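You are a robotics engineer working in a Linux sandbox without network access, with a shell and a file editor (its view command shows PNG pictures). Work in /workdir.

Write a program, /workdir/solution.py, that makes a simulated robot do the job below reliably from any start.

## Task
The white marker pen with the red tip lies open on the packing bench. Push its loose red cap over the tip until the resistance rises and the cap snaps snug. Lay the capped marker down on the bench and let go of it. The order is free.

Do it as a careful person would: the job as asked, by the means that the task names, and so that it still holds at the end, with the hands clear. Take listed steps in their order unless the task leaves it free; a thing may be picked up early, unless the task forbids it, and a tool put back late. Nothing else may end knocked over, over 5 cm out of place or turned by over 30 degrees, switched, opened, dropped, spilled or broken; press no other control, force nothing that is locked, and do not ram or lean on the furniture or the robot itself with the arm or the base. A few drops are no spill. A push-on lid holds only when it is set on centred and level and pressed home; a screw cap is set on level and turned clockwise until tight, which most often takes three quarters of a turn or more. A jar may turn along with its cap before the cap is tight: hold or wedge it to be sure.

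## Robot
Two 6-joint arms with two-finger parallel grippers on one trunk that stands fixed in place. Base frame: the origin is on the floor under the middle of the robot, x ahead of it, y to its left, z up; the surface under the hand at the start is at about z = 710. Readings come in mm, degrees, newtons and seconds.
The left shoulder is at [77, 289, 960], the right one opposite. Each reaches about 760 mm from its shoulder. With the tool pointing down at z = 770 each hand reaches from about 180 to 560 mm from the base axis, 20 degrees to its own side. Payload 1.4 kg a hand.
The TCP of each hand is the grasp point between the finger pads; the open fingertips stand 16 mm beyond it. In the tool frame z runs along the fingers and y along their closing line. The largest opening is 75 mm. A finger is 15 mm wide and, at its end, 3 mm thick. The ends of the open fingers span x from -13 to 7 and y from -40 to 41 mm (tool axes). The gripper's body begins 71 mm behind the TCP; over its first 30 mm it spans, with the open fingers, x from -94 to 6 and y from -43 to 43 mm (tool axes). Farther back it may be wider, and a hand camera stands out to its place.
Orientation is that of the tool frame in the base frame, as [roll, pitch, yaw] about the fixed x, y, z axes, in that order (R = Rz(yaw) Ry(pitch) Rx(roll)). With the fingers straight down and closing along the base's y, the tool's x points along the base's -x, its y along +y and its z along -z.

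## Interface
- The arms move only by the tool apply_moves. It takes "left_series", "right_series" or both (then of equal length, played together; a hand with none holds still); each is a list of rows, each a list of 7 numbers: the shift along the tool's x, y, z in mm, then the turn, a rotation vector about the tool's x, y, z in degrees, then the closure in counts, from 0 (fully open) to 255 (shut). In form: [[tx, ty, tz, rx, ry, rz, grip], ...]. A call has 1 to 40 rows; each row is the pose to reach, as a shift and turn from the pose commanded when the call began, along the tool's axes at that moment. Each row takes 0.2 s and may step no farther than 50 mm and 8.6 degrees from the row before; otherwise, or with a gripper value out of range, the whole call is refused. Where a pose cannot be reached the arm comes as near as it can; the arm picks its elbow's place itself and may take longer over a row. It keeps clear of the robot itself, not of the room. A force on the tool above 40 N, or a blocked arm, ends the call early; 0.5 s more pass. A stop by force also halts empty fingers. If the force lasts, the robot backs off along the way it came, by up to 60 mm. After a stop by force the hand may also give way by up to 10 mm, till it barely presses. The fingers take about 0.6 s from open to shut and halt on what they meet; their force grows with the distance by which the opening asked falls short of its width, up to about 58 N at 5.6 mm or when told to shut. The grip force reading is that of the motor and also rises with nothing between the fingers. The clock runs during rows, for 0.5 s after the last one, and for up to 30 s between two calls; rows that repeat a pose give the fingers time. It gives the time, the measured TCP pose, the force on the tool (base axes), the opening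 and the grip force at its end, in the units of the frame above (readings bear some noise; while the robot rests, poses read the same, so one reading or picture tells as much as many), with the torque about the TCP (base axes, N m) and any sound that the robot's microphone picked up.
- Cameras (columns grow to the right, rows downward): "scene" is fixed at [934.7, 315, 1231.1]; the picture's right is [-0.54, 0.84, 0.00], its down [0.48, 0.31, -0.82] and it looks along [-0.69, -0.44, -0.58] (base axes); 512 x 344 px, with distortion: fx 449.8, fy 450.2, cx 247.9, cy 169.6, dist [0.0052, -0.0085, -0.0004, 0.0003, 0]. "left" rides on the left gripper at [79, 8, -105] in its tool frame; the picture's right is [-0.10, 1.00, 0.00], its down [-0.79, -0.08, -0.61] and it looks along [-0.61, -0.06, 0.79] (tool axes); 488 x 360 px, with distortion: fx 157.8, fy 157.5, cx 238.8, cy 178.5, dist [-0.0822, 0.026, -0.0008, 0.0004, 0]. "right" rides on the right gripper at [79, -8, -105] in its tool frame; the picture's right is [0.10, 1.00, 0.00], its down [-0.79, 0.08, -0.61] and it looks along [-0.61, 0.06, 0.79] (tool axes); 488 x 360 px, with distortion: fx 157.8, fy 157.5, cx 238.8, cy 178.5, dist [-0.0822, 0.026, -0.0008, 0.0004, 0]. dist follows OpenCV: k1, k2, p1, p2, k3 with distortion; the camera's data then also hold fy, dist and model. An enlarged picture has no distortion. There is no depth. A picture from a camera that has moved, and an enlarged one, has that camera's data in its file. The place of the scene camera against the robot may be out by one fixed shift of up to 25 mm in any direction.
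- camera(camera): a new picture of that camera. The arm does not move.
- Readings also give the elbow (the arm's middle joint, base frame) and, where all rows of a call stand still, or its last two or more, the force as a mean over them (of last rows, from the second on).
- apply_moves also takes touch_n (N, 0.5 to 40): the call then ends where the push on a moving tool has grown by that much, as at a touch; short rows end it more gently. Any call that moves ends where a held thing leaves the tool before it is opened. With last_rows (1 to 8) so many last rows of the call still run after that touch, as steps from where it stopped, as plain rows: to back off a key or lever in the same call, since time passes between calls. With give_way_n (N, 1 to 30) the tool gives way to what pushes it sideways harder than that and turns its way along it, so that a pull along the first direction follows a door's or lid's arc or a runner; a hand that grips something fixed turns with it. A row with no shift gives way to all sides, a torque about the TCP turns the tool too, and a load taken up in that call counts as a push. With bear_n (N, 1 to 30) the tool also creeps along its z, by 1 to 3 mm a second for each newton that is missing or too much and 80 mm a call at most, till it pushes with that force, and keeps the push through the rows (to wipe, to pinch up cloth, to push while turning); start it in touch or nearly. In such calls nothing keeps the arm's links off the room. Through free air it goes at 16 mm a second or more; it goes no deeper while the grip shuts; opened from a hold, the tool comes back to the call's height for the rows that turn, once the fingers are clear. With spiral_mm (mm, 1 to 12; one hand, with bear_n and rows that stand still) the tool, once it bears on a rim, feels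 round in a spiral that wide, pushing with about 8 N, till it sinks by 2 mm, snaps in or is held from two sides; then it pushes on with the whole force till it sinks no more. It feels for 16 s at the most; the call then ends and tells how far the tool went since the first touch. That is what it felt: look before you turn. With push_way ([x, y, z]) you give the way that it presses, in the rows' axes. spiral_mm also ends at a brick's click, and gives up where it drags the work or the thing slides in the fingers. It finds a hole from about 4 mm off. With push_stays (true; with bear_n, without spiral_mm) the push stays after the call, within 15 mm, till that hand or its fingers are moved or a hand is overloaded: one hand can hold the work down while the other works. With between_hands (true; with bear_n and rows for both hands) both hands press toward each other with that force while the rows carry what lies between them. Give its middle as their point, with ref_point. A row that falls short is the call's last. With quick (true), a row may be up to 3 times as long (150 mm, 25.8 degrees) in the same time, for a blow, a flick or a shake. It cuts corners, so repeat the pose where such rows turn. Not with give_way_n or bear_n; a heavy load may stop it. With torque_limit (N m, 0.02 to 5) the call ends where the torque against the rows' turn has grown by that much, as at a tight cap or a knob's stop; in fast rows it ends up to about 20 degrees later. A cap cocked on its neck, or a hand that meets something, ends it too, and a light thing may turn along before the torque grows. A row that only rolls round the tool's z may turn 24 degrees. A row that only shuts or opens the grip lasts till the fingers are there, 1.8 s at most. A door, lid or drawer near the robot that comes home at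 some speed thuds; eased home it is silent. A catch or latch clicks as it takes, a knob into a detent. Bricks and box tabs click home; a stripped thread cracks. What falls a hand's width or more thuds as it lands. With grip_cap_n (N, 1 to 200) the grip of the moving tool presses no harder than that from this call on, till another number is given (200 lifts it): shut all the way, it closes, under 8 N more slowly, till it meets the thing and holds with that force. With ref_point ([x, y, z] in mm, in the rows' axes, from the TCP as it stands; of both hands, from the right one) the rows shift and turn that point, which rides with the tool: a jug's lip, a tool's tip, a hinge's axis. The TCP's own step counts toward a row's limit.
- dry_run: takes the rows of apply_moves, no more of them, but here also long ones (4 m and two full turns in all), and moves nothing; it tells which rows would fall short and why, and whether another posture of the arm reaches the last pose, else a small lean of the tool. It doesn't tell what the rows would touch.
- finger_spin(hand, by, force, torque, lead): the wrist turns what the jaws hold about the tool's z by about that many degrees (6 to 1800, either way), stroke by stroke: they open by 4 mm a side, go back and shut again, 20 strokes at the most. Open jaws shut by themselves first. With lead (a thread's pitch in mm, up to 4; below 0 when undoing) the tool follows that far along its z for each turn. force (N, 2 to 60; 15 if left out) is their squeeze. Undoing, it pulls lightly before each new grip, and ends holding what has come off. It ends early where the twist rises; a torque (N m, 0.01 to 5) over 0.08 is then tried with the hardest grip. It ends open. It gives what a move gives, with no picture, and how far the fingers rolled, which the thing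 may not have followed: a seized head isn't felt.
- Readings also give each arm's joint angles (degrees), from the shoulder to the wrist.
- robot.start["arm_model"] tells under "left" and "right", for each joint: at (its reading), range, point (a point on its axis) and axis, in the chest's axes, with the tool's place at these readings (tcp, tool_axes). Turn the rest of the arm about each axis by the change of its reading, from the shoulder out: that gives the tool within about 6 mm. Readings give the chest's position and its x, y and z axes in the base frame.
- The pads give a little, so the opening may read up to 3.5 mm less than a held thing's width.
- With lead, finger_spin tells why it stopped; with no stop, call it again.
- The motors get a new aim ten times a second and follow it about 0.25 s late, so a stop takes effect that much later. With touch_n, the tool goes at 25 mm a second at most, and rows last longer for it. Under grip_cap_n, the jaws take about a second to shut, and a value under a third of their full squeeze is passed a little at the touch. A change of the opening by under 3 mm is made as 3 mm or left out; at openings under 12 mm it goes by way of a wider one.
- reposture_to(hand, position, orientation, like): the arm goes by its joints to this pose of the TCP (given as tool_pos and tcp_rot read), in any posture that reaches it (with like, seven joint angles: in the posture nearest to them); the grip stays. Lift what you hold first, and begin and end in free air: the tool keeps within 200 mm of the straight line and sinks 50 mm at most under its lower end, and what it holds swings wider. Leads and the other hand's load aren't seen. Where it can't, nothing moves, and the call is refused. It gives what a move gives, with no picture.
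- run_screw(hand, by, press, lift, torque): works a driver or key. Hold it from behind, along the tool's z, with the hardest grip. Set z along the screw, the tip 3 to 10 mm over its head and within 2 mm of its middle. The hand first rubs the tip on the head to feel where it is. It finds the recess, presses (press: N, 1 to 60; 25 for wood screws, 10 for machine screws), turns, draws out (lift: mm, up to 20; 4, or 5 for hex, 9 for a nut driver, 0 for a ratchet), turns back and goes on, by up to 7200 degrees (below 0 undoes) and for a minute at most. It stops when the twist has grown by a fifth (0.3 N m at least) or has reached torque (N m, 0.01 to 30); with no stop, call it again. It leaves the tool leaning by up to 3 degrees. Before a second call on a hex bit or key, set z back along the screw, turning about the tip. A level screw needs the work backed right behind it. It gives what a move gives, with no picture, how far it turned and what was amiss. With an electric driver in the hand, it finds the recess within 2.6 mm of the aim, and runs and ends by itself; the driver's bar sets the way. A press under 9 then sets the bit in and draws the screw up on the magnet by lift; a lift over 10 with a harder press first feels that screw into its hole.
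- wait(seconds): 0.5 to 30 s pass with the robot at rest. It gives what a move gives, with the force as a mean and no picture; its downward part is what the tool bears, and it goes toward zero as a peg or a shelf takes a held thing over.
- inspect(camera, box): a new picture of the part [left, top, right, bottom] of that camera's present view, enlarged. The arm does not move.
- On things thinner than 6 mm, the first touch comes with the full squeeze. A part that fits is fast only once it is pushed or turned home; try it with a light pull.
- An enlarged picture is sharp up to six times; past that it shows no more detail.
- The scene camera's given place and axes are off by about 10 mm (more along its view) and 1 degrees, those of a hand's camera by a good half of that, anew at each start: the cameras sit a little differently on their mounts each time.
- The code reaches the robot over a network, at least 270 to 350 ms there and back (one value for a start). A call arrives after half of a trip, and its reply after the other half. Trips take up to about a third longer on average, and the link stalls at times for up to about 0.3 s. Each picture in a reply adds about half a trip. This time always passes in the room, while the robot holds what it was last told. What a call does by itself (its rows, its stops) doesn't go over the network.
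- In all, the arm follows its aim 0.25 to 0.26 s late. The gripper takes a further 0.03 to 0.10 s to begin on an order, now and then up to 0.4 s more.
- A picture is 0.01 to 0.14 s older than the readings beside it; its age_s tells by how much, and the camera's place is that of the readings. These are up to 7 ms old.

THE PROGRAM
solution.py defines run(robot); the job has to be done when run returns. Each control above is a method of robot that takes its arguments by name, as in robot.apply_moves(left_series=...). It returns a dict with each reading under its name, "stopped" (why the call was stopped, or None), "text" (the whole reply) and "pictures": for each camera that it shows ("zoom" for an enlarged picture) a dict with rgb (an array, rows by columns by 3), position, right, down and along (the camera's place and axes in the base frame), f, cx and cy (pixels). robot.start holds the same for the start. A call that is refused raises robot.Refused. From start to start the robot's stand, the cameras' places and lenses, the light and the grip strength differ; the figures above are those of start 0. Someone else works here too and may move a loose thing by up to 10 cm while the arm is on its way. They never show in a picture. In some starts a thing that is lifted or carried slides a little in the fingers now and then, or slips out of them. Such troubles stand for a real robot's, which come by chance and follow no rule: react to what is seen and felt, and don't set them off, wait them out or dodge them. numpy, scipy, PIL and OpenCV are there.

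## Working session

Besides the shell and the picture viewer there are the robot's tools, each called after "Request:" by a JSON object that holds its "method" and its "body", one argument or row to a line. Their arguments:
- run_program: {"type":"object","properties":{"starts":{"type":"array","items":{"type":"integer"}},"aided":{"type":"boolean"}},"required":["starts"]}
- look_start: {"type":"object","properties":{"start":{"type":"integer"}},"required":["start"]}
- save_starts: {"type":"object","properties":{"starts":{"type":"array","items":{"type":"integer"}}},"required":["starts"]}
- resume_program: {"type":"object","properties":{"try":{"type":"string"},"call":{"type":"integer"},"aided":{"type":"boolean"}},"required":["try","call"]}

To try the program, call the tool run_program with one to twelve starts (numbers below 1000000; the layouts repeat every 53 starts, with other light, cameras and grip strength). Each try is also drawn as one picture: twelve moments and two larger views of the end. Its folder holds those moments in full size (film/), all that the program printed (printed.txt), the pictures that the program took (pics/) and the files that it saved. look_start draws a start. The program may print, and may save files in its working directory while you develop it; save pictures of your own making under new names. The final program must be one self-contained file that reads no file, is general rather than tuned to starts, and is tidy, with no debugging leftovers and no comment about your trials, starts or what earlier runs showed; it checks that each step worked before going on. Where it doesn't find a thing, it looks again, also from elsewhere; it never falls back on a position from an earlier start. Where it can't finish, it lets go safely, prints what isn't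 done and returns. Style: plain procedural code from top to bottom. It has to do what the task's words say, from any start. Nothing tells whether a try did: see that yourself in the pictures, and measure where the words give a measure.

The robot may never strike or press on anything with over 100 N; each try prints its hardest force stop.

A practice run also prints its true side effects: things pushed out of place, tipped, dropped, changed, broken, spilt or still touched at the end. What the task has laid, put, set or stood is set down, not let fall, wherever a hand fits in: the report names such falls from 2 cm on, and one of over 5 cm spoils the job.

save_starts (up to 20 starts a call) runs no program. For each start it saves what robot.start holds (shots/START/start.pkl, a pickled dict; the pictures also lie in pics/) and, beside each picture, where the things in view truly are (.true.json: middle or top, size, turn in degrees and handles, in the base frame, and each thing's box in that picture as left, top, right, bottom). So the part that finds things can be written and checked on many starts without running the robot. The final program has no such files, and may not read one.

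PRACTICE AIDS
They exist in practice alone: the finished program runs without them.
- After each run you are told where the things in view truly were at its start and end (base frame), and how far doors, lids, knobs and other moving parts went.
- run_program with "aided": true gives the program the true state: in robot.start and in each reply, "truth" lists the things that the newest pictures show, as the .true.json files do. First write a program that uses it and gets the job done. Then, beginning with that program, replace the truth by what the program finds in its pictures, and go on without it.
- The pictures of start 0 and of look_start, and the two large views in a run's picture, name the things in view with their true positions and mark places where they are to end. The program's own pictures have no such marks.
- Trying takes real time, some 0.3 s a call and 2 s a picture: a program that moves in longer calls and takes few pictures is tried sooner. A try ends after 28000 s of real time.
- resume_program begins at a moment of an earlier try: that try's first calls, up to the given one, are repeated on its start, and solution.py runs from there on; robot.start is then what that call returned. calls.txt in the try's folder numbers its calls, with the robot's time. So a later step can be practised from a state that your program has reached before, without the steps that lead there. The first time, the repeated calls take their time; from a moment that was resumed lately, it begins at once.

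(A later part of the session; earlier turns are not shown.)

View /workdir/m_scene.png

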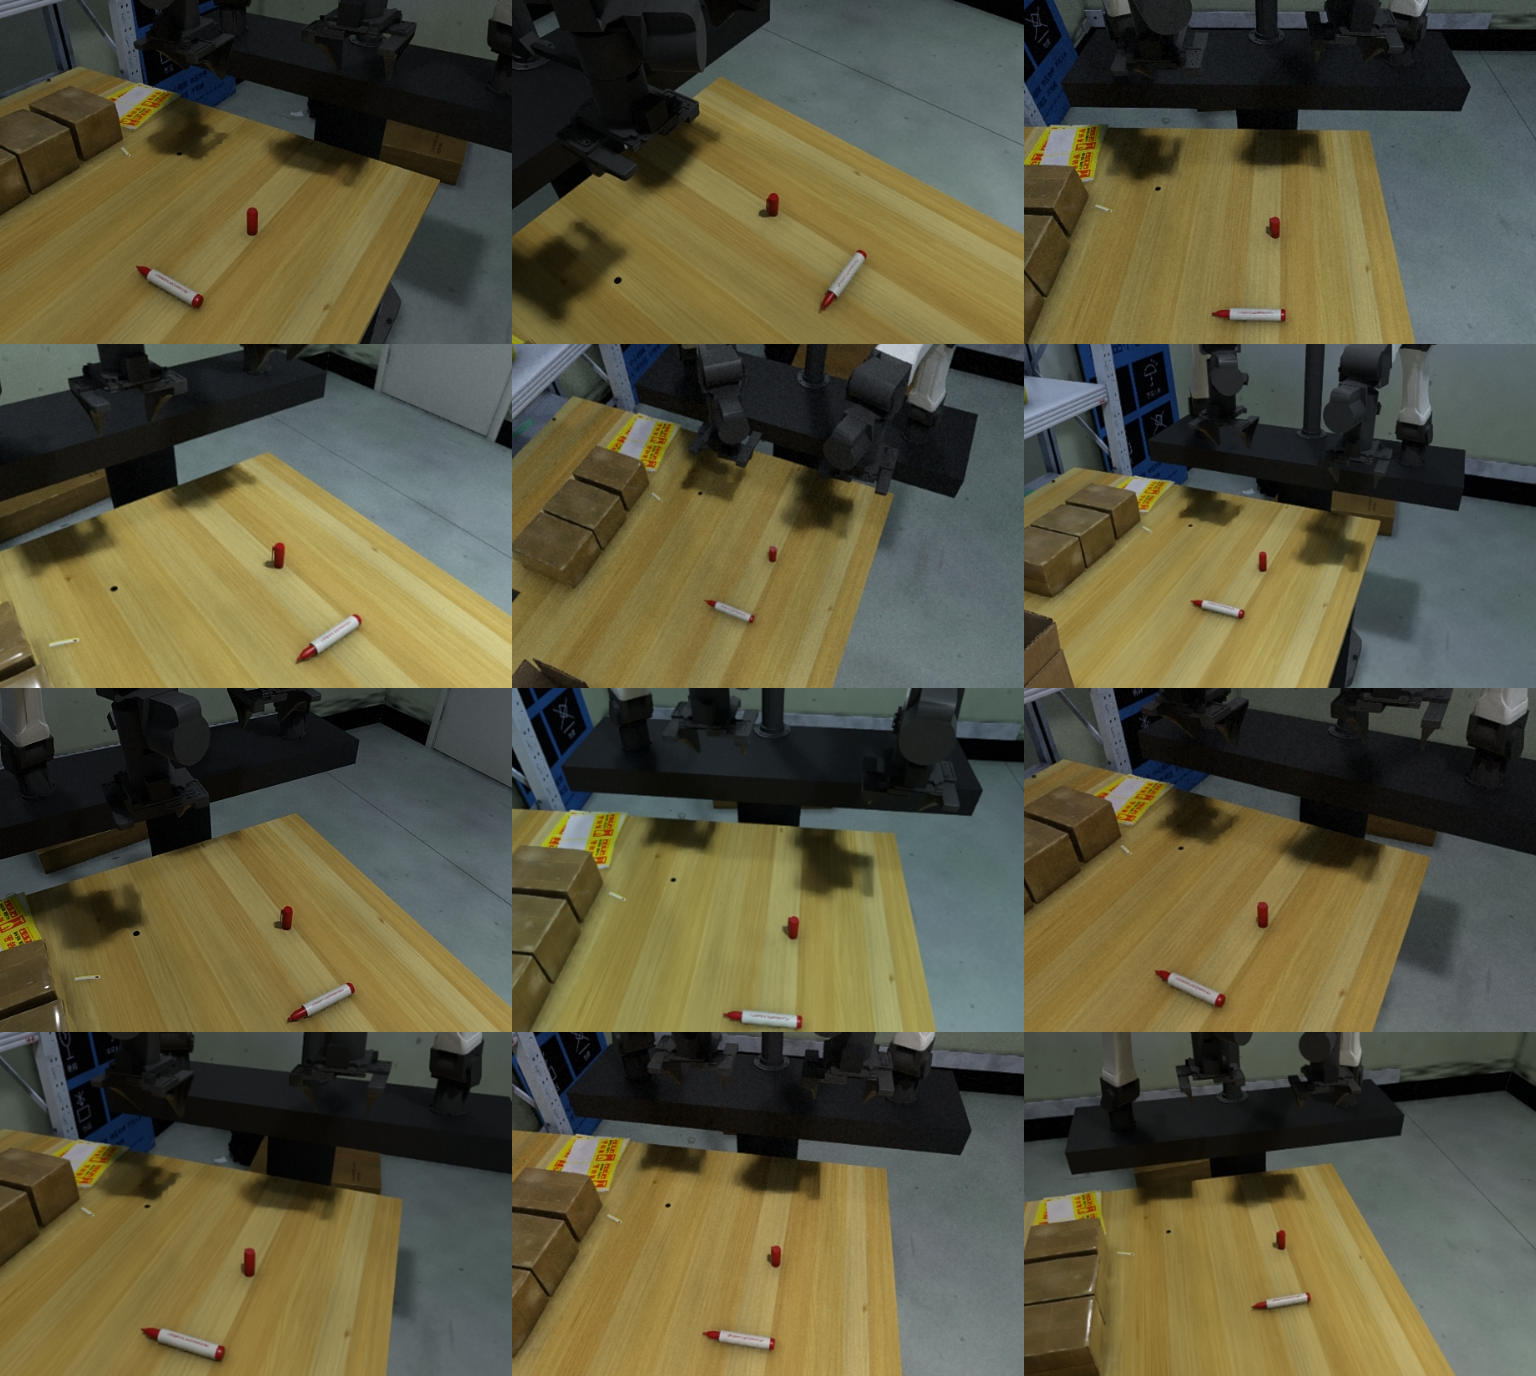

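View /workdir/m_z.png

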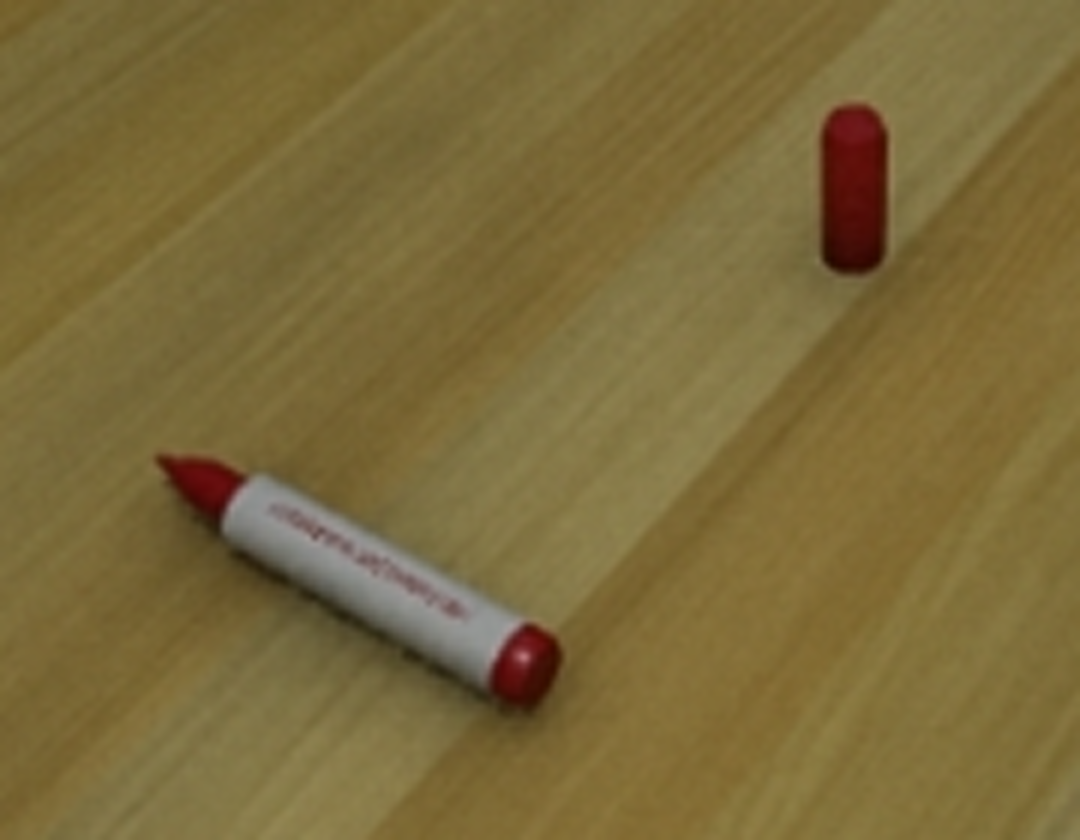

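View /workdir/m_h.png

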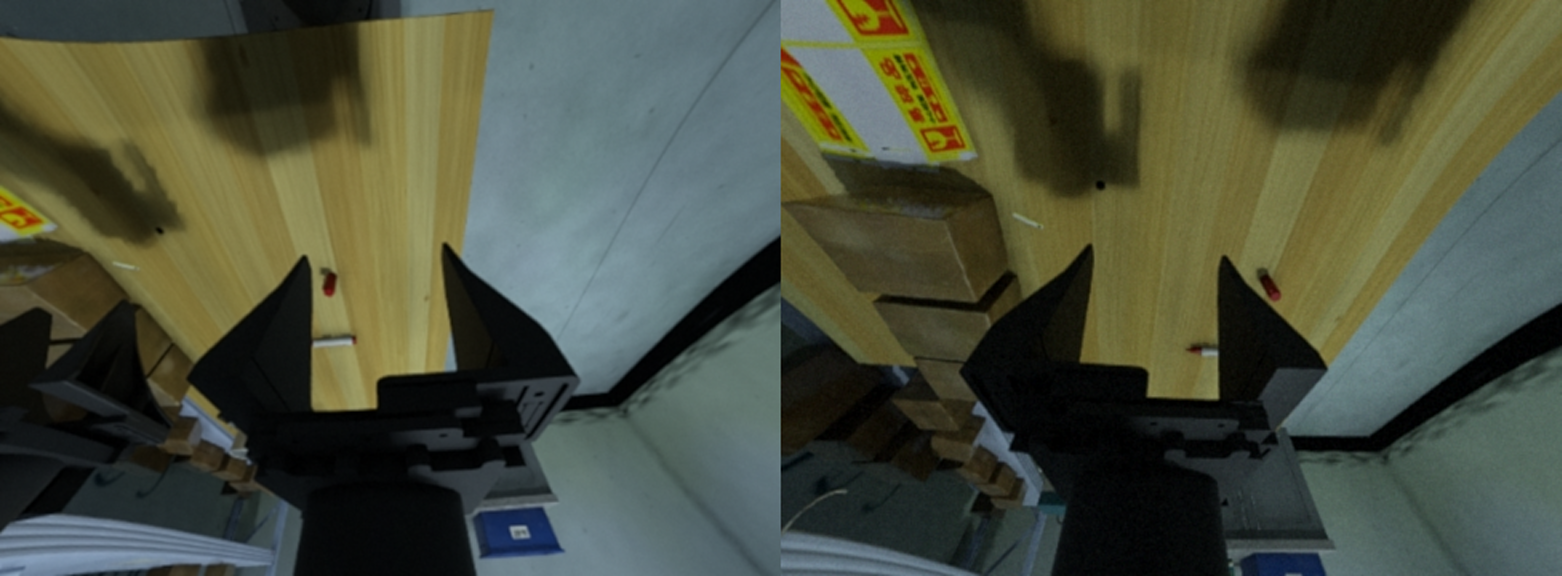

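```bash
cd /workdir; cat > kin.py <<'E'
import pickle, numpy as np
from scipy.spatial.transform import Rotation as Rot
from scipy.optimize import least_squares
D=pickle.load(open('/workdir/shots/0/start.pkl','rb'))
CH=np.array(D['chest position'])
IDX=[0,1,3,4,5,6]
def fk(hand,q,full=False,M=None):
    m=(M or D['arm_model'])[hand]
    R=np.eye(3); t=np.zeros(3); pts=[]
    for k,i in enumerate(IDX):
        a=np.array(m['axis'][i]); a/=np.linalg.norm(a); p=np.array(m['point'][i])
        pts.append(R@p+t+CH)
        r=Rot.from_rotvec(a*np.radians(q[k]-m['at'][i])).as_matrix()
        t=R@(p-r@p)+t; R=R@r
    A=Rot.from_matrix(np.array(m['tool_axes']).T).as_matrix()
    if full: return R@np.array(m['tcp'])+t+CH, R@A, pts
    return R@np.array(m['tcp'])+t+CH, R@A
def lim(hand):
    r=np.array(D['arm_model'][hand]['range'])[IDX]; return r[:,0],r[:,1]
def ik(hand,p,R,q0=None):
    lo,hi=lim(hand)
    if q0 is None: q0=np.array(D['arm_model'][hand]['at'])[IDX]
    def f(q):
        a,B=fk(hand,q)
        return np.r_[a-p, 200*Rot.from_matrix(B@R.T).as_rotvec()]
    s=least_squares(f,np.clip(q0,lo+1e-3,hi-1e-3),bounds=(lo,hi),max_nfev=60)
    return s.x,np.linalg.norm(s.fun)
if __name__=='__main__':
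    for s in range(1,6):
        d=pickle.load(open(f'shots/{s}/start.pkl','rb'))
        for h in ['left','right']:
            p,R=fk(h,np.array(d[h+'_joint angles'])[IDX])
            print(p.round(1),d[h+'_tool_pos'],Rot.from_matrix(R).as_euler('xyz',degrees=True).round(1),d[h+'_tcp_rot'])
    for h in ['left','right']:
        for q in [[0,0,90,0,90,0],[0,90,90,0,90,0],[0,0,2,0,90,0],[0,0,175,0,90,0],[0,0,90,90,90,0],[0,0,90,0,120,0],[0,0,90,0,90,30]]:
            p,R,pts=fk(h,q,True)
            print(h,q,p.round(0),R.T.round(2).tolist(),np.round(pts).tolist())
E
python3 kin.py
```

```text
[ 288.9  166.4 1002.9] [288.9, 166.2, 1002.6] [-1.796e+02 -1.000e-01  1.799e+02] [-179.6, -0.1, 179.9]
[318.5 -95.7 941.4] [318.8, -96.0, 941.0] [ 1.797e+02 -1.000e-01 -1.798e+02] [179.7, -0.1, -179.9]
[ 305.2  135.7 1014. ] [305.3, 135.9, 1014.0] [179.8   0.2 179.7] [179.7, 0.2, 179.7]
[ 307.8 -127.8  985.6] [307.7, -127.9, 985.7] [ 179.3    0.3 -179.8] [179.2, 0.2, -179.9]
[301.2 145.4 988.9] [301.3, 145.3, 988.7] [180.    0.4 179.8] [179.9, 0.4, 179.7]
[ 306.6 -130.4  954. ] [307.1, -130.5, 953.8] [ 1.797e+02 -1.000e-01 -1.800e+02] [179.7, 0.0, 179.9]
[336.2 206.2 983.2] [336.6, 206.2, 982.9] [-1.794e+02  1.000e-01  1.799e+02] [-179.4, 0.2, 179.9]
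[325.3 -69.5 912.9] [325.1, -69.8, 912.7] [ 179.8   -0.  -179.8] [179.8, 0.0, -179.8]
[371.3 212.3 945.1] [371.5, 212.2, 944.9] [-1.796e+02 -1.000e-01  1.800e+02] [-179.6, -0.1, 180.0]
[318.7 -92.1 963.7] [318.7, -92.3, 963.5] [ 179.8   -0.4 -179.8] [179.8, -0.4, -179.9]
left [0, 0, 90, 0, 90, 0] [ 565.  300. 1240.] [[0.0, 0.0, -1.0], [0.0, 1.0, 0.0], [1.0, -0.0, 0.0]] [[60.0, 300.0, 919.0], [80.0, 300.0, 960.0], [80.0, 300.0, 1224.0], [325.0, 300.0, 1284.0], [399.0, 300.0, 1324.0], [434.0, 300.0, 1284.0]]
left [0, 90, 90, 0, 90, 0] [360. 300. 475.] [[-1.0, 0.0, -0.0], [0.0, 1.0, -0.0], [0.0, -0.0, -1.0]] [[60.0, 300.0, 919.0], [80.0, 300.0, 960.0], [344.0, 300.0, 960.0], [404.0, 300.0, 715.0], [444.0, 300.0, 641.0], [404.0, 300.0, 606.0]]
left [0, 0, 2, 0, 90, 0] [  81.  300. 1710.] [[1.0, -0.0, -0.03], [0.0, 1.0, 0.0], [0.03, -0.0, 1.0]] [[60.0, 300.0, 919.0], [80.0, 300.0, 960.0], [80.0, 300.0, 1224.0], [29.0, 300.0, 1471.0], [-8.0, 300.0, 1546.0], [32.0, 300.0, 1580.0]]
left [0, 0, 175, 0, 90, 0] [138. 300. 742.] [[-1.0, 0.0, -0.09], [0.0, 1.0, -0.0], [0.09, -0.0, -1.0]] [[60.0, 300.0, 919.0], [80.0, 300.0, 960.0], [80.0, 300.0, 1224.0], [161.0, 300.0, 985.0], [207.0, 300.0, 915.0], [171.0, 300.0, 876.0]]
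left [0, 0, 90, 90, 90, 0] [ 281.  300. 1044.] [[-1.0, 0.0, -0.0], [0.0, 1.0, -0.0], [0.0, -0.0, -1.0]] [[60.0, 300.0, 919.0], [80.0, 300.0, 960.0], [80.0, 300.0, 1224.0], [325.0, 300.0, 1284.0], [364.0, 300.0, 1210.0], [325.0, 300.0, 1175.0]]
left [0, 0, 90, 0, 120, 0] [ 543.  383. 1240.] [[-0.0, 0.0, -1.0], [-0.5, 0.87, 0.0], [0.87, 0.5, -0.0]] [[60.0, 300.0, 919.0], [80.0, 300.0, 960.0], [80.0, 300.0, 1224.0], [325.0, 300.0, 1284.0], [399.0, 300.0, 1324.0], [430.0, 318.0, 1284.0]]
left [0, 0, 90, 0, 90, 30] [ 565.  278. 1246.] [[-0.0, -0.5, -0.87], [0.0, 0.87, -0.5], [1.0, -0.0, -0.0]] [[60.0, 300.0, 919.0], [80.0, 300.0, 960.0], [80.0, 300.0, 1224.0], [325.0, 300.0, 1284.0], [399.0, 300.0, 1324.0], [434.0, 300.0, 1284.0]]
right [0, 0, 90, 0, 90, 0] [ 565. -300. 1240.] [[-0.0, -0.0, -1.0], [-0.0, 1.0, -0.0], [1.0, 0.0, -0.0]] [[60.0, -300.0, 919.0], [80.0, -300.0, 960.0], [80.0, -300.0, 1224.0], [325.0, -300.0, 1284.0], [399.0, -300.0, 1324.0], [434.0, -300.0, 1284.0]]
right [0, 90, 90, 0, 90, 0] [ 360. -300.  475.] [[-1.0, -0.0, 0.0], [-0.0, 1.0, 0.0], [-0.0, 0.0, -1.0]] [[60.0, -300.0, 919.0], [80.0, -300.0, 960.0], [344.0, -300.0, 960.0], [404.0, -300.0, 715.0], [444.0, -300.0, 641.0], [404.0, -300.0, 606.0]]
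right [0, 0, 2, 0, 90, 0] [  81. -300. 1710.] [[1.0, 0.0, -0.04], [-0.0, 1.0, -0.0], [0.04, 0.0, 1.0]] [[60.0, -300.0, 919.0], [80.0, -300.0, 960.0], [80.0, -300.0, 1224.0], [29.0, -300.0, 1471.0], [-8.0, -300.0, 1546.0], [32.0, -300.0, 1580.0]]
right [0, 0, 175, 0, 90, 0] [ 138. -300.  742.] [[-1.0, -0.0, -0.09], [-0.0, 1.0, 0.0], [0.09, 0.0, -1.0]] [[60.0, -300.0, 919.0], [80.0, -300.0, 960.0], [80.0, -300.0, 1224.0], [161.0, -300.0, 985.0], [207.0, -300.0, 915.0], [171.0, -300.0, 876.0]]
right [0, 0, 90, 90, 90, 0] [ 281. -300. 1044.] [[-1.0, -0.0, 0.0], [-0.0, 1.0, 0.0], [-0.0, 0.0, -1.0]] [[60.0, -300.0, 919.0], [80.0, -300.0, 960.0], [80.0, -300.0, 1224.0], [325.0, -300.0, 1284.0], [365.0, -300.0, 1210.0], [325.0, -300.0, 1175.0]]
right [0, 0, 90, 0, 120, 0] [ 543. -383. 1240.] [[-0.0, -0.0, -1.0], [0.5, 0.87, -0.0], [0.87, -0.5, -0.0]] [[60.0, -300.0, 919.0], [80.0, -300.0, 960.0], [80.0, -300.0, 1224.0], [325.0, -300.0, 1284.0], [399.0, -300.0, 1324.0], [430.0, -317.0, 1284.0]]
right [0, 0, 90, 0, 90, 30] [ 565. -278. 1246.] [[-0.0, 0.5, -0.87], [-0.0, 0.87, 0.5], [1.0, 0.0, -0.0]] [[60.0, -300.0, 919.0], [80.0, -300.0, 960.0], [80.0, -300.0, 1224.0], [325.0, -300.0, 1284.0], [399.0, -300.0, 1324.0], [434.0, -300.0, 1284.0]]
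```

```bash
cd /workdir; cat > reach.py <<'E'
from kin import *
def Rtool(az,tilt,roll=0):
    # az: azimuth to which fingers lean; roll: about the horizontal pen axis
    R0=np.diag([-1.,1,-1])
    return Rot.from_euler('z',az,degrees=True).as_matrix()@Rot.from_euler('x',roll,degrees=True).as_matrix()@Rot.from_euler('y',-tilt,degrees=True).as_matrix()@R0
if __name__=='__main__':
  for P in [(601,55,722),(601,5,722),(651,5,722),(700,5,722)]:
    for roll in [0,20]:
        print('left',P,'roll',roll)
        print('      '+' '.join(f'{t:4d}' for t in range(0,80,10)))
        for az in range(-90,-10,10):
            row=[]
            for t in range(0,80,10):
                q,e=ik('left',np.array(P,float),Rtool(az,t,roll),[30,70,40,0,90,0])
                row.append(f'{e:4.0f}' if e>1 else f'e{q[2]:3.0f}')
            print(f'{az:5d} '+' '.join(row))
  print(Rtool(-90,0,20)[:,2])
E
python3 reach.py
```

```text
left (601, 55, 722) roll 0
         0   10   20   30   40   50   60   70
  -90   49   37   26   16    8    2 e 31 e 40
  -80   53   37   22    8 e 33 e 50 e 59 e 66
  -70   57   37   18 e 14 e 50 e 64 e 73 e 79
  -60   60   37   15 e 35 e 59 e 73 e 82 e 87
  -50   62   37   13 e 43 e 65 e 79 e 88 e 93
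  -40   64   38   12 e 47 e 69 e 82 e 91 e 97
  -30   64   38   11 e 49 e 70 e 84 e 93 e 98
  -20   64   38   11 e 49 e 71 e 84 e 93 e 99
left (601, 55, 722) roll 20
         0   10   20   30   40   50   60   70
  -90    4 e 43 e 56 e 64 e 69 e 71 e 71 e 69
  -80   13 e 34 e 55 e 67 e 74 e 79 e 82 e 82
  -70   23    1 e 52 e 68 e 78 e 85 e 89 e 90
  -60   33    9 e 47 e 67 e 79 e 88 e 93 e 95
  -50   43   17 e 39 e 64 e 79 e 89 e 95 e 98
  -40   53   26 e 20 e 59 e 77 e 88 e 96 e 99
  -30   62   35    8 e 52 e 72 e 86 e 94 e 99
  -20   71   44   17 e 41 e 66 e 81 e 91 e 97
left (601, 5, 722) roll 0
         0   10   20   30   40   50   60   70
  -90   65   51   38   27   16    7 e 17 e 38
  -80   69   51   35   19    4 e 40 e 54 e 62
  -70   72   51   31   12 e 36 e 56 e 67 e 74
  -60   75   52   29    6 e 48 e 65 e 76 e 82
  -50   77   52   27    2 e 54 e 71 e 81 e 87
  -40   78   52   26 e 18 e 58 e 74 e 84 e 90
  -30   79   52   25 e 24 e 59 e 75 e 86 e 91
  -20   78   52   25 e 21 e 58 e 75 e 85 e 91
left (601, 5, 722) roll 20
         0   10   20   30   40   50   60   70
  -90   22    6 e 39 e 53 e 60 e 64 e 66 e 66
  -80   31   12 e 36 e 55 e 66 e 73 e 76 e 77
  -70   41   19 e 28 e 55 e 69 e 77 e 82 e 84
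  -60   51   27    3 e 53 e 69 e 80 e 86 e 89
  -50   61   35    9 e 48 e 68 e 80 e 88 e 92
  -40   71   44   17 e 40 e 65 e 79 e 87 e 92
  -30   80   53   26 e 20 e 59 e 75 e 85 e 91
  -20   88   62   35    9 e 49 e 69 e 81 e 87
left (651, 5, 722) roll 0
         0   10   20   30   40   50   60   70
  -90   92   80   68   57   47   38   30   23
  -80   96   80   64   49   35   22   11    2
  -70  100   80   61   42   25    9 e 34 e 48
  -60  103   80   58   37   16 e 29 e 51 e 60
  -50  105   80   56   32   10 e 43 e 60 e 68
  -40  106   80   55   30    5 e 50 e 65 e 73
  -30  107   80   54   28    3 e 52 e 67 e 75
  -20  107   80   54   29    3 e 52 e 67 e 74
left (651, 5, 722) roll 20
         0   10   20   30   40   50   60   70
  -90   49   34   21   11    3 e 24 e 30 e 28
  -80   58   40   23    8 e 32 e 46 e 51 e 53
  -70   67   46   26    7 e 40 e 54 e 61 e 64
  -60   77   54   31    9 e 42 e 58 e 67 e 71
  -50   87   62   37   13 e 40 e 60 e 70 e 75
  -40   97   70   45   19 e 33 e 58 e 70 e 76
  -30  106   79   53   27    2 e 53 e 67 e 75
  -20  114   88   62   36   11 e 44 e 62 e 71
left (700, 5, 722) roll 0
         0   10   20   30   40   50   60   70
  -90  121  109   97   87   78   69   62   56
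  -80  125  109   94   80   66   54   44   36
  -70  128  109   91   73   56   41   28   19
  -60  131  109   88   68   48   30   15    3
  -50  133  109   86   63   42   21    4 e 38
  -40  135  110   85   60   37   15 e 31 e 48
  -30  136  110   84   59   35   12 e 37 e 52
  -20  136  110   84   59   35   12 e 37 e 52
left (700, 5, 722) roll 20
         0   10   20   30   40   50   60   70
  -90   77   64   52   43   36   31   30   31
  -80   86   69   53   39   28   20   14   13
  -70   95   75   56   39   23   10    1 e 27
  -60  104   82   60   40   21    5 e 36 e 44
  -50  114   90   66   43   22    3 e 43 e 51
  -40  124   98   73   49   26    4 e 44 e 54
  -30  133  107   81   56   32    9 e 40 e 53
  -20  141  115   89   64   40   17 e 28 e 48
[ 3.42020143e-01  7.59437276e-17 -9.39692621e-01]
```

```bash
cd /workdir; cat > lib0.py <<'E'
import numpy as np, pickle
from scipy.spatial.transform import Rotation as Rot
np.set_printoptions(precision=1, suppress=True, linewidth=160)
S = {}
LOG = []
def note(r, tag=''):
    if 'left_tool_pos' in r: S['r'] = r
    LOG.append((tag, {k: v for k, v in r.items()}))
    return r
def pose(h):
    r = S['r']
    return np.array(r[h+'_tool_pos']), Rot.from_euler('xyz', r[h+'_tcp_rot'], degrees=True).as_matrix()
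def Rtool(az, tilt, roll=0):
    return Rot.from_euler('z',az,degrees=True).as_matrix()@Rot.from_euler('x',roll,degrees=True).as_matrix()@Rot.from_euler('y',-tilt,degrees=True).as_matrix()@np.diag([-1.,1,-1])
GRIP = {'left': 0, 'right': 0}
def show(h, tag=''):
    r = S['r']
    print(tag, h, 't', r['t'], r[h+'_tool_pos'], r[h+'_tcp_rot'], 'F', r[h+'_wrist_force'], 'w', r[h+'_width'], r[h+'_gripper_force'], 'q', r[h+'_joint angles'], 'stop', r['stopped'])
def go(robot, h, p1, R1, step=25, turn=6, hold=1, **kw):
    p0, R0 = pose(h)
    d = R0.T@(np.array(p1)-p0); w = Rot.from_matrix(R0.T@R1).as_rotvec(degrees=True)
    n = int(max(1, np.ceil(np.linalg.norm(d)/step), np.ceil(np.linalg.norm(w)/turn)))
    n = min(n, 40-hold)
    rows = [[*map(float, d*(i+1)/n), *map(float, w*(i+1)/n), GRIP[h]] for i in range(n)]
    rows += [rows[-1]]*hold
    r = note(robot.apply_moves(**{h+'_series': rows}, **kw), 'go')
    p, R = pose(h)
    show(h, 'go')
    print('   err', p-p1, Rot.from_matrix(R@R1.T).as_rotvec(degrees=True))
    return r
def grip(robot, h, g, **kw):
    GRIP[h] = g
    r = note(robot.apply_moves(**{h+'_series': [[0,0,0,0,0,0,g]]*3}, **kw), 'grip')
    show(h, 'grip')
    return r
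def project(c, P):
    d = np.array(P, float)-c['position']
    x, y = d@c['right']/(d@c['along']), d@c['down']/(d@c['along'])
    k = c.get('dist')
    if k is not None:
        r2 = x*x+y*y; s = 1+k[0]*r2+k[1]*r2*r2
        x, y = x*s, y*s
    return np.array([c['cx']+c['f']*x, c['cy']+c.get('fy', c['f'])*y])
def truth(r, name):
    for t in r.get('truth', []):
        if t['name'] == name: return t
def dump():
    pickle.dump(LOG, open('log.pkl', 'wb'))
E
cat > e1.py <<'E'
def run(robot):
    r = note(robot.start)
    print(type(r['truth']), str(r['truth'])[:600])
    sc = r['pictures']['scene']
    pen = truth(r, 'marker pen'); cap = truth(r, 'marker cap')
    for t, hw in ((pen, 50), (cap, 30)):
        u, v = project(sc, t['centre'])
        z = note(robot.inspect(camera='scene', box=[int(u-hw), int(v-hw*.7), int(u+hw), int(v+hw*.7)]), 'zoom')
        print(z['text']); print({k: (v if k != 'rgb' else v.shape) for k, v in z['pictures']['zoom'].items()}, list(z.keys()))
    c = np.array(cap['centre'])
    R = Rtool(40, 25)
    z = go(robot, 'right', c+[0,0,60], R)
    print(z['text'], list(z['pictures']))
    go(robot, 'right', c+[0,0,60], R)
    go(robot, 'right', c+[0,0,60], R)
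    z = note(robot.camera(camera='right'), 'cam')
    print(z['text'], z.get('truth'))
    u, v = project(z['pictures']['right'], c)
    z = note(robot.inspect(camera='right', box=[int(u-40), int(v-30), int(u+40), int(v+30)]), 'zoom')
    print({k: (v if k != 'rgb' else v.shape) for k, v in z['pictures']['zoom'].items()})
    note(robot.camera(camera='scene'), 'cam')
    note(robot.camera(camera='left'), 'cam')
    u, v = project(sc, pose('right')[0]+[0,0,50])
    note(robot.inspect(camera='scene', box=[int(u-120), max(0,int(v-90)), int(u+120), int(v+90)]), 'zoom')
    dump()
E
cat lib0.py e1.py > solution.py
```

```text
(no output)
```

Request:
{"method": "run_program", "body": {
  "starts": [0],
  "aided": true
}}

```text
start 0: the program ran to its end; ended at 9 s after 10 calls; force stops 0; side effects: none; picture: runs/003_start0/film.png
truly, at the start (base frame, mm): marker pen middle [651.0, -10.0, 719.0], turned 180.0 degrees; packing bench top [890.0, -105.0, 710.0], turned 180.0 degrees; paper strip middle [433.0, -315.0, 711.0], its own corners [[438.0, -296.0, 710.0], [423.0, -333.0, 710.0], [428.0, -335.0, 710.0], [443.0, -298.0, 710.0]], 100% lying open; marker cap middle [490.0, 29.0, 733.0], turned 180.0 degrees; fragile label middle [315.0, -401.0, 713.0], turned -169.0 degrees; small carton middle [453.0, -424.0, 755.0], turned -180.0 degrees; sheet end middle [359.0, -422.0, 712.0], turned to 0.0 degrees (shut -120.0, open 120.0); sheet end middle [356.0, -432.0, 712.0], turned to 0.0 degrees (shut -120.0, open 120.0); label sheet middle [276.0, -439.0, 712.0], turned -169.0 degrees; fragile label middle [225.0, -419.0, 713.0], turned -169.0 degrees; label sheet middle [271.0, -438.0, 712.0], turned -176.0 degrees; small carton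 middle [572.0, -420.0, 755.0], turned 179.0 degrees; fragile label middle [318.0, -464.0, 712.0], turned -176.0 degrees; sheet end middle [359.0, -472.0, 711.0], turned to 0.0 degrees (shut -120.0, open 120.0); sheet end middle [369.0, -476.0, 710.0], turned to -0.0 degrees (shut -120.0, open 120.0); label sheet middle [274.0, -469.0, 711.0], turned -2.0 degrees
truly, at the end (base frame, mm): marker pen middle [651.0, -10.0, 719.0], turned 180.0 degrees; packing bench top [890.0, -105.0, 710.0], turned 180.0 degrees; marker cap middle [490.0, 29.0, 733.0], turned 180.0 degrees; paper strip middle [433.0, -315.0, 711.0], its own corners [[438.0, -296.0, 710.0], [423.0, -333.0, 710.0], [428.0, -335.0, 710.0], [443.0, -298.0, 710.0]], 100% lying open; small carton middle [453.0, -424.0, 755.0], turned -180.0 degrees; small carton middle [572.0, -420.0, 755.0], turned 179.0 degrees
truly, parts that move: sheet end turns from -120 (shut) to 120 (open) degrees: 0 at the start, 0 to 0 on the way, 0 at the end; sheet end turns from -120 (shut) to 120 (open) degrees: 0 at the start, 0 to 0 on the way, 0 at the end; sheet end turns from -120 (shut) to 120 (open) degrees: 0 at the start, 0 to 0 on the way, 0 at the end; sheet end turns from -120 (shut) to 120 (open) degrees: -0 at the start, -0 to -0 on the way, -0 at the end
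t t 4.0 [492.1, 27.3, 797.9] [-179.7, 25.3, -140.6] F [0.2, -0.3, -0.2] w 75.0 0.0 q [37.1, 55.7, 0.0, 65.2, 33.8, 89.3, -2.1] stop None
   err [ 2.1 -1.7  4.9] [-0.  -0.4 -0.7]
t: 4.0
left_tool_pos: [314.8, 113.2, 955.9]
left_tcp_rot: [179.9, 0.4, 179.8]
left_wrist_force: [-0.8, 0.1, -0.4]
left_ft_torque: [0.03, 0.02, 0.01]
left_width: 75.0
left_gripper_force: 0.0
left_joint angles: [32.2, 17.5, 0.0, 89.7, 72.4, 90.3, 31.9]
left_elbow: [143.9, 246.9, 1212.0]
right_tool_pos: [492.1, 27.3, 797.9]
right_tcp_rot: [-179.7, 25.3, -140.6]
right_wrist_force: [0.2, -0.3, -0.2]
right_ft_torque: [-0.02, 0.01, -0.04]
right_width: 75.0
right_gripper_force: 0.0
right_joint angles: [37.1, 55.7, 0.0, 65.2, 33.8, 89.3, -2.1]
right_elbow: [250.1, -156.1, 1109.1]
right joints allow a turn about the tool's z of: [120.0, -20.0]
chest position: [-0.0, 0.1, 960.1]
chest axes: [[1.0, 0.0, 0.0], [0.0, 1.0, 0.0], [0.0, 0.0, 1.0]] []
go right t 5.2 [491.0, 30.6, 796.1] [179.9, 25.5, -139.9] F [-0.7, 0.4, 2.2] w 75.0 0.0 q [37.3, 56.0, 0.0, 65.3, 33.2, 88.6, -2.5] stop None
   err [1.  1.6 3.1] [ 0.4 -0.3  0.1]
go right t 6.5 [490.1, 29.9, 792.6] [179.9, 25.3, -139.9] F [-5.8, -4.2, 1.4] w 75.0 0.0 q [37.3, 56.2, 0.0, 65.5, 33.0, 88.7, -2.6] stop None
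   err [ 0.1  0.9 -0.4] [ 0.3 -0.2  0.1]
taken [{'name': 'marker pen', 'centre': [651.0, -10.0, 719.0], 'size': [18.0, 18.0, 119.0], 'yaw': 180.0, 'tilt': 90, 'foot_top_z': [709.0, 729.0]}, {'name': 'packing bench', 'top': [890.0, -105.0, 710.0], 'size': [1410.0, 704.0], 'yaw': 180.0}, {'name': 'marker cap', 'centre': [490.0, 29.0, 733.0], 'size': [18.0, 20.0, 46.0], 'yaw': 180.0, 'tilt': 0, 'foot_top_z': [710.0, 756.0]}, {'name': 'paper strip', 'centre': [433.0, -315.0, 711.0], 'corners': [[428.0, -335.0, 710.0], [443.0, -298.0, 710.0], [438.0, -296.0, 710.0], [423.0, -333.0, 710.0]], 'top_z': 711.0, 'own_corners': [[438.0, -296.0, 710.0], [423.0, -333.0, 710.0], [428.0, -335.0, 710.0], [443.0, -298.0, 710.0]], 'lies_open': 1.0}, {'name': 'small carton', 'centre': [453.0, -424.0, 755.0], 'size': [105.0, 142.0, 91.0], 'yaw': -180.0, 'tilt': 0, 'foot_top_z': [710.0, 801.0]}, {'name': 'small carton', 'centre': [572.0, -420.0, 755.0], 'size': [105.0, 146.0, 91.0], 'yaw': 179.0, 'tilt': 0, 'foot_top_z': [710.0, 801.0]}]
{'position': array([405.2, -52.2, 853.1]), 'right': array([-0.7,  0.7, -0. ]), 'down': array([0.3, 0.3, 0.9]), 'along': array([ 0.6,  0.6, -0.5]), 'f': 912.0, 'cx': 237.1, 'cy': 495.7, 'age_s': 0.091, 'rgb': (360, 488, 3)}
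```

```bash
cd /workdir; ls -R runs/003_start0; head -c 2500 runs/003_start0/printed.txt; cat runs/003_start0/calls.txt
```

```text
runs/003_start0:
calls.txt
film
film.png
log.pkl
pics
printed.txt
solution.py

runs/003_start0/film:
00_0s.png
01_0s.png
02_5s.png
03_5s.png
04_5s.png
05_5s.png
06_8s.png
07_8s.png
08_8s.png
09_8s.png
10_9s.png
11_9s.png

runs/003_start0/pics:
000_left.json
000_left.png
000_right.json
000_right.png
000_scene.json
000_scene.png
001_zoom.json
001_zoom.png
002_zoom.json
002_zoom.png
007_right.json
007_right.png
008_zoom.json
008_zoom.png
009_scene.json
009_scene.png
010_left.json
010_left.png
011_zoom.json
011_zoom.png
<class 'list'> [{'name': 'marker pen', 'centre': [651.0, -10.0, 719.0], 'size': [18.0, 18.0, 119.0], 'yaw': 180.0, 'tilt': 90, 'foot_top_z': [709.0, 729.0]}, {'name': 'packing bench', 'top': [890.0, -105.0, 710.0], 'size': [1410.0, 704.0], 'yaw': 180.0}, {'name': 'paper strip', 'centre': [433.0, -315.0, 711.0], 'corners': [[428.0, -335.0, 710.0], [443.0, -298.0, 710.0], [438.0, -296.0, 710.0], [423.0, -333.0, 710.0]], 'top_z': 711.0, 'own_corners': [[438.0, -296.0, 710.0], [423.0, -333.0, 710.0], [428.0, -335.0, 710.0], [443.0, -298.0, 710.0]], 'lies_open': 1.0}, {'name': 'marker cap', 'centre': [490.0, 29.0
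4.94 times; it has an f, cx and cy of its own
{'position': array([ 934.7,  315. , 1231.1]), 'right': array([-0.5,  0.8,  0. ]), 'down': array([ 0.5,  0.3, -0.8]), 'along': array([-0.7, -0.4, -0.6]), 'f': 2222.4, 'cx': 680.4, 'cy': -456.1, 'age_s': 0.087, 'rgb': (346, 512, 3)} ['stopped', 'text', '4.94 times; it has an f, cx and cy of its own', 'truth', 'pictures']
8.24 times; it has an f, cx and cy of its own
{'position': array([ 934.7,  315. , 1231.1]), 'right': array([-0.5,  0.8,  0. ]), 'down': array([ 0.5,  0.3, -0.8]), 'along': array([-0.7, -0.4, -0.6]), 'f': 3707.0, 'cx': 255.2, 'cy': -349.1, 'age_s': 0.098, 'rgb': (346, 512, 3)} ['stopped', 'text', '8.24 times; it has an f, cx and cy of its own', 'truth', 'pictures']
go right t 4.0 [492.1, 27.3, 797.9] [-179.7, 25.3, -140.6] F [0.2, -0.3, -0.2] w 75.0 0.0 q [37.1, 55.7, 0.0, 65.2, 33.8, 89.3, -2.1] stop None
   err [ 2.1 -1.7  4.9] [-0.  -0.4 -0.7]
t: 4.0
left_tool_pos: [314.8, 113.2, 955.9]
left_tcp_rot: [179.9, 0.4, 179.8]
left_wrist_force: [-0.8, 0.1, -0.4]
left_ft_torque: [0.03, 0.02, 0.01]
left_width: 75.0
left_gripper_force: 0.0
left_joint angles: [32.2, 17.5, 0.0, 89.7, 72.4, 90.3, 31.9]
left_elbow: [143.9, 246.9, 1212.0]
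right_tool_pos: [492.1, 27.3, 797.9]
right_tcp_rot: [-179.7, 25.3, -140.6]
right_wrist_force: [0.2, -0.3, -0.2]
right_ft_torque: [-0.02, 0.01, -0.04]
right_width: 75.0
right_gripper_force: 0.0
right_joint angles: [37.1, 55.7, 0.0, 65.2, 33.8, 89.3, -2.1]
right_elbow: [250.1, -156.1, 1109.1]
right joints allow a turn about the tool's z of: [120.0, -20.0]
chest position: [-0.0, 0.1, 960.1]
chest axes: [[1.0, 0.0, 0.0], [0.0, 1.0, 0.0], [0.0, 0.0, 1.0]] []
go right t 5.2 [491.0, 30.6, 796.1] [179.9, 25.5, -139.9] F [-0.7, 0.4, 2.2] w 75.0 0.0 q [37.3, 56.0, 0.0, 65.3, 33.2, 88.6, -2.5] stop None
   err [1.  1.6 3.1] [ 0.4 -0.3  0.1]
go right t 6.5 [490.1, 29.9, 792.6] [179.1 0.2 s inspect
2 0.7 s inspect
3 4.0 s apply_moves
4 5.2 s apply_moves
5 6.5 s apply_moves
6 6.9 s camera
7 7.4 s inspect
8 7.9 s camera
9 8.4 s camera
10 8.9 s inspect
```

View /workdir/runs/003_start0/film.png

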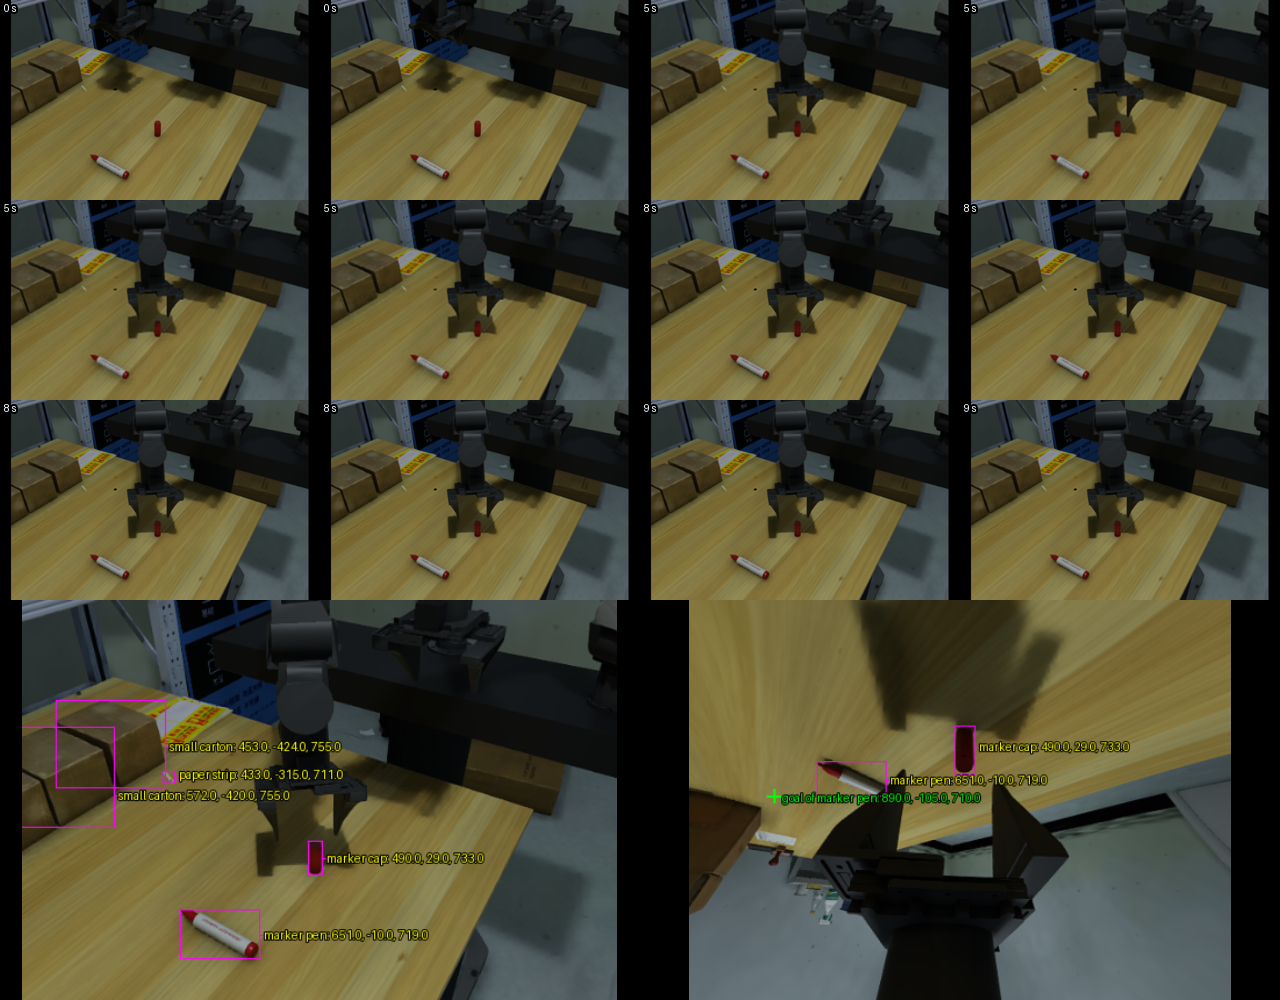

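```bash
cd /workdir; cat > mo.py <<'E'
import sys, cv2, numpy as np
# usage: mo.py out cols scale gain files...
out=sys.argv[1]; cols=int(sys.argv[2]); sc=float(sys.argv[3]); gain=float(sys.argv[4])
ims=[]
for f in sys.argv[5:]:
    a=cv2.imread(f); c=np.zeros((360,512,3),np.uint8)
    k=min(360/a.shape[0],512/a.shape[1],1)
    if k<1: a=cv2.resize(a,None,fx=k,fy=k,interpolation=cv2.INTER_AREA)
    a=(255*(a/255.)**(1/gain)).astype(np.uint8)
    c[:a.shape[0],:a.shape[1]]=a[:360,:512]
    cv2.putText(c,f.split('/')[-1][:-4],(3,14),0,.5,(255,255,0),1)
    ims.append(c)
while len(ims)%cols: ims.append(np.zeros_like(ims[0]))
m=np.vstack([np.hstack(ims[i:i+cols]) for i in range(0,len(ims),cols)])
cv2.imwrite(out,cv2.resize(m,None,fx=sc,fy=sc,interpolation=cv2.INTER_AREA if sc<1 else cv2.INTER_CUBIC))
E
P=runs/003_start0/pics; python3 mo.py m.png 3 1 1.3 $P/001_zoom.png $P/002_zoom.png $P/007_right.png $P/008_zoom.png $P/010_left.png $P/011_zoom.png
```

```text
(no output)
```

View /workdir/m.png

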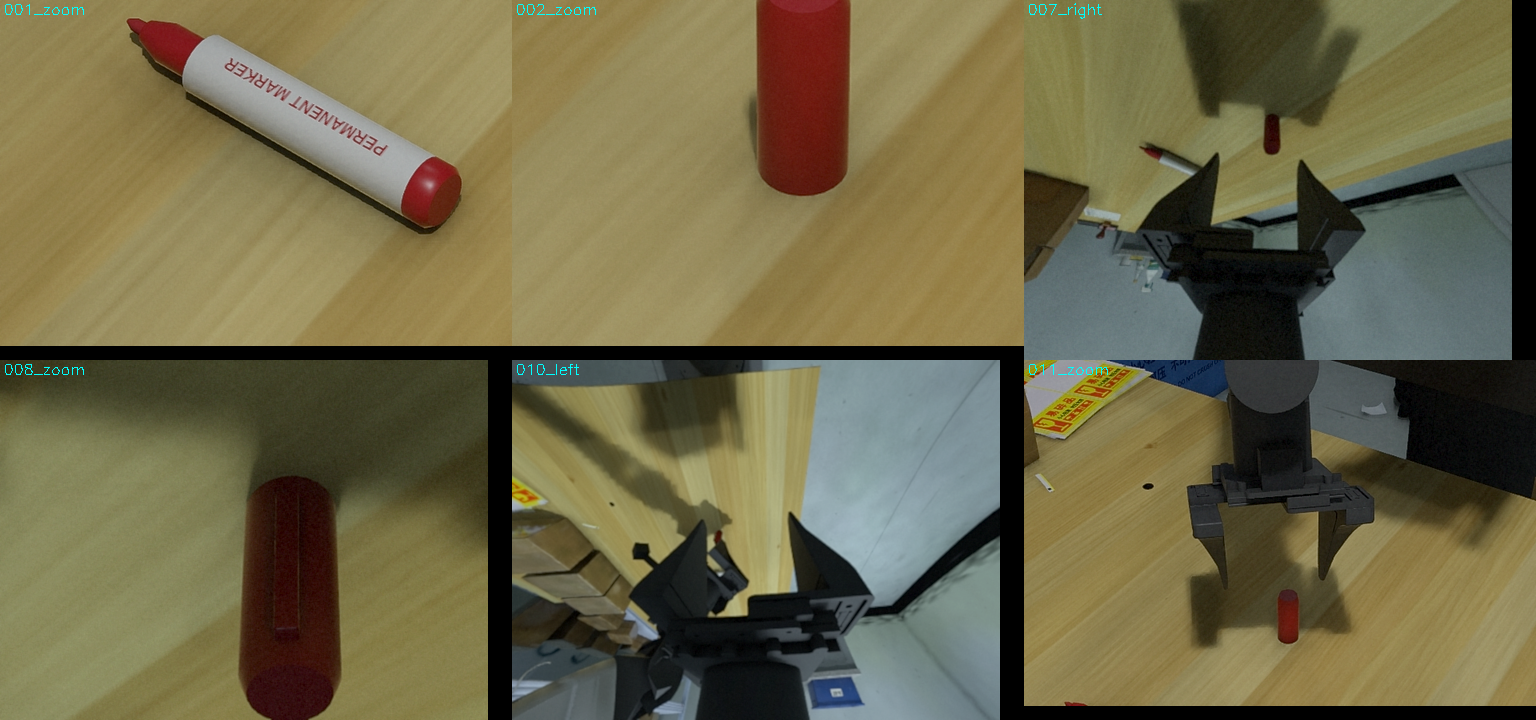

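```bash
cd /workdir; cat >> lib0.py <<'E'
def zoom(robot, cam, c, P, hw):
    u, v = project(c, P)
    H, W = c['rgb'].shape[:2]; hh = hw*H/W
    u = min(max(u, hw), W-hw); v = min(max(v, hh), H-hh)
    return note(robot.inspect(camera=cam, box=[int(u-hw), int(v-hh), int(u+hw), int(v+hh)]), 'zoom '+cam)
def snap(robot, cam):
    return note(robot.camera(camera=cam), 'cam '+cam)['pictures'][cam]
E
cat > e2.py <<'E'
def run(robot):
    r = note(robot.start)
    sc = r['pictures']['scene']
    pen = np.array(truth(r, 'marker pen')['centre']); cap = np.array(truth(r, 'marker cap')['centre'])
    zoom(robot, 'scene', sc, pen, 50)
    zoom(robot, 'scene', sc, cap, 42)
    a = np.degrees(np.arctan2(sc['along'][1], sc['along'][0]))
    P = np.array([470, 100, 790.])
    R = Rtool(-90, 10, 25)
    go(robot, 'left', P, R); go(robot, 'left', P, R)
    snap(robot, 'scene')
    zoom(robot, 'scene', sc, P+R@[0,0,-60], 110)
    zoom(robot, 'scene', sc, P, 42)
    c = snap(robot, 'left')
    zoom(robot, 'left', c, pose('left')[0], 60)
    grip(robot, 'left', 150)
    zoom(robot, 'left', c, pose('left')[0], 60)
    zoom(robot, 'scene', sc, P, 42)
    grip(robot, 'left', 255)
    zoom(robot, 'left', c, pose('left')[0], 60)
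    grip(robot, 'left', 0)
    R = Rtool(-70, 38, 20); P = pen+[0, 15, 50]
    go(robot, 'left', P, R); go(robot, 'left', P, R)
    c = snap(robot, 'left')
    zoom(robot, 'left', c, pen, 60)
    snap(robot, 'scene')
    zoom(robot, 'scene', sc, P+R@[0,0,-60], 110)
    c = snap(robot, 'right')
    zoom(robot, 'right', c, P+R@[0,0,-60], 60)
    dump()
E
cat lib0.py e2.py > solution.py
```

```text
(no output)
```

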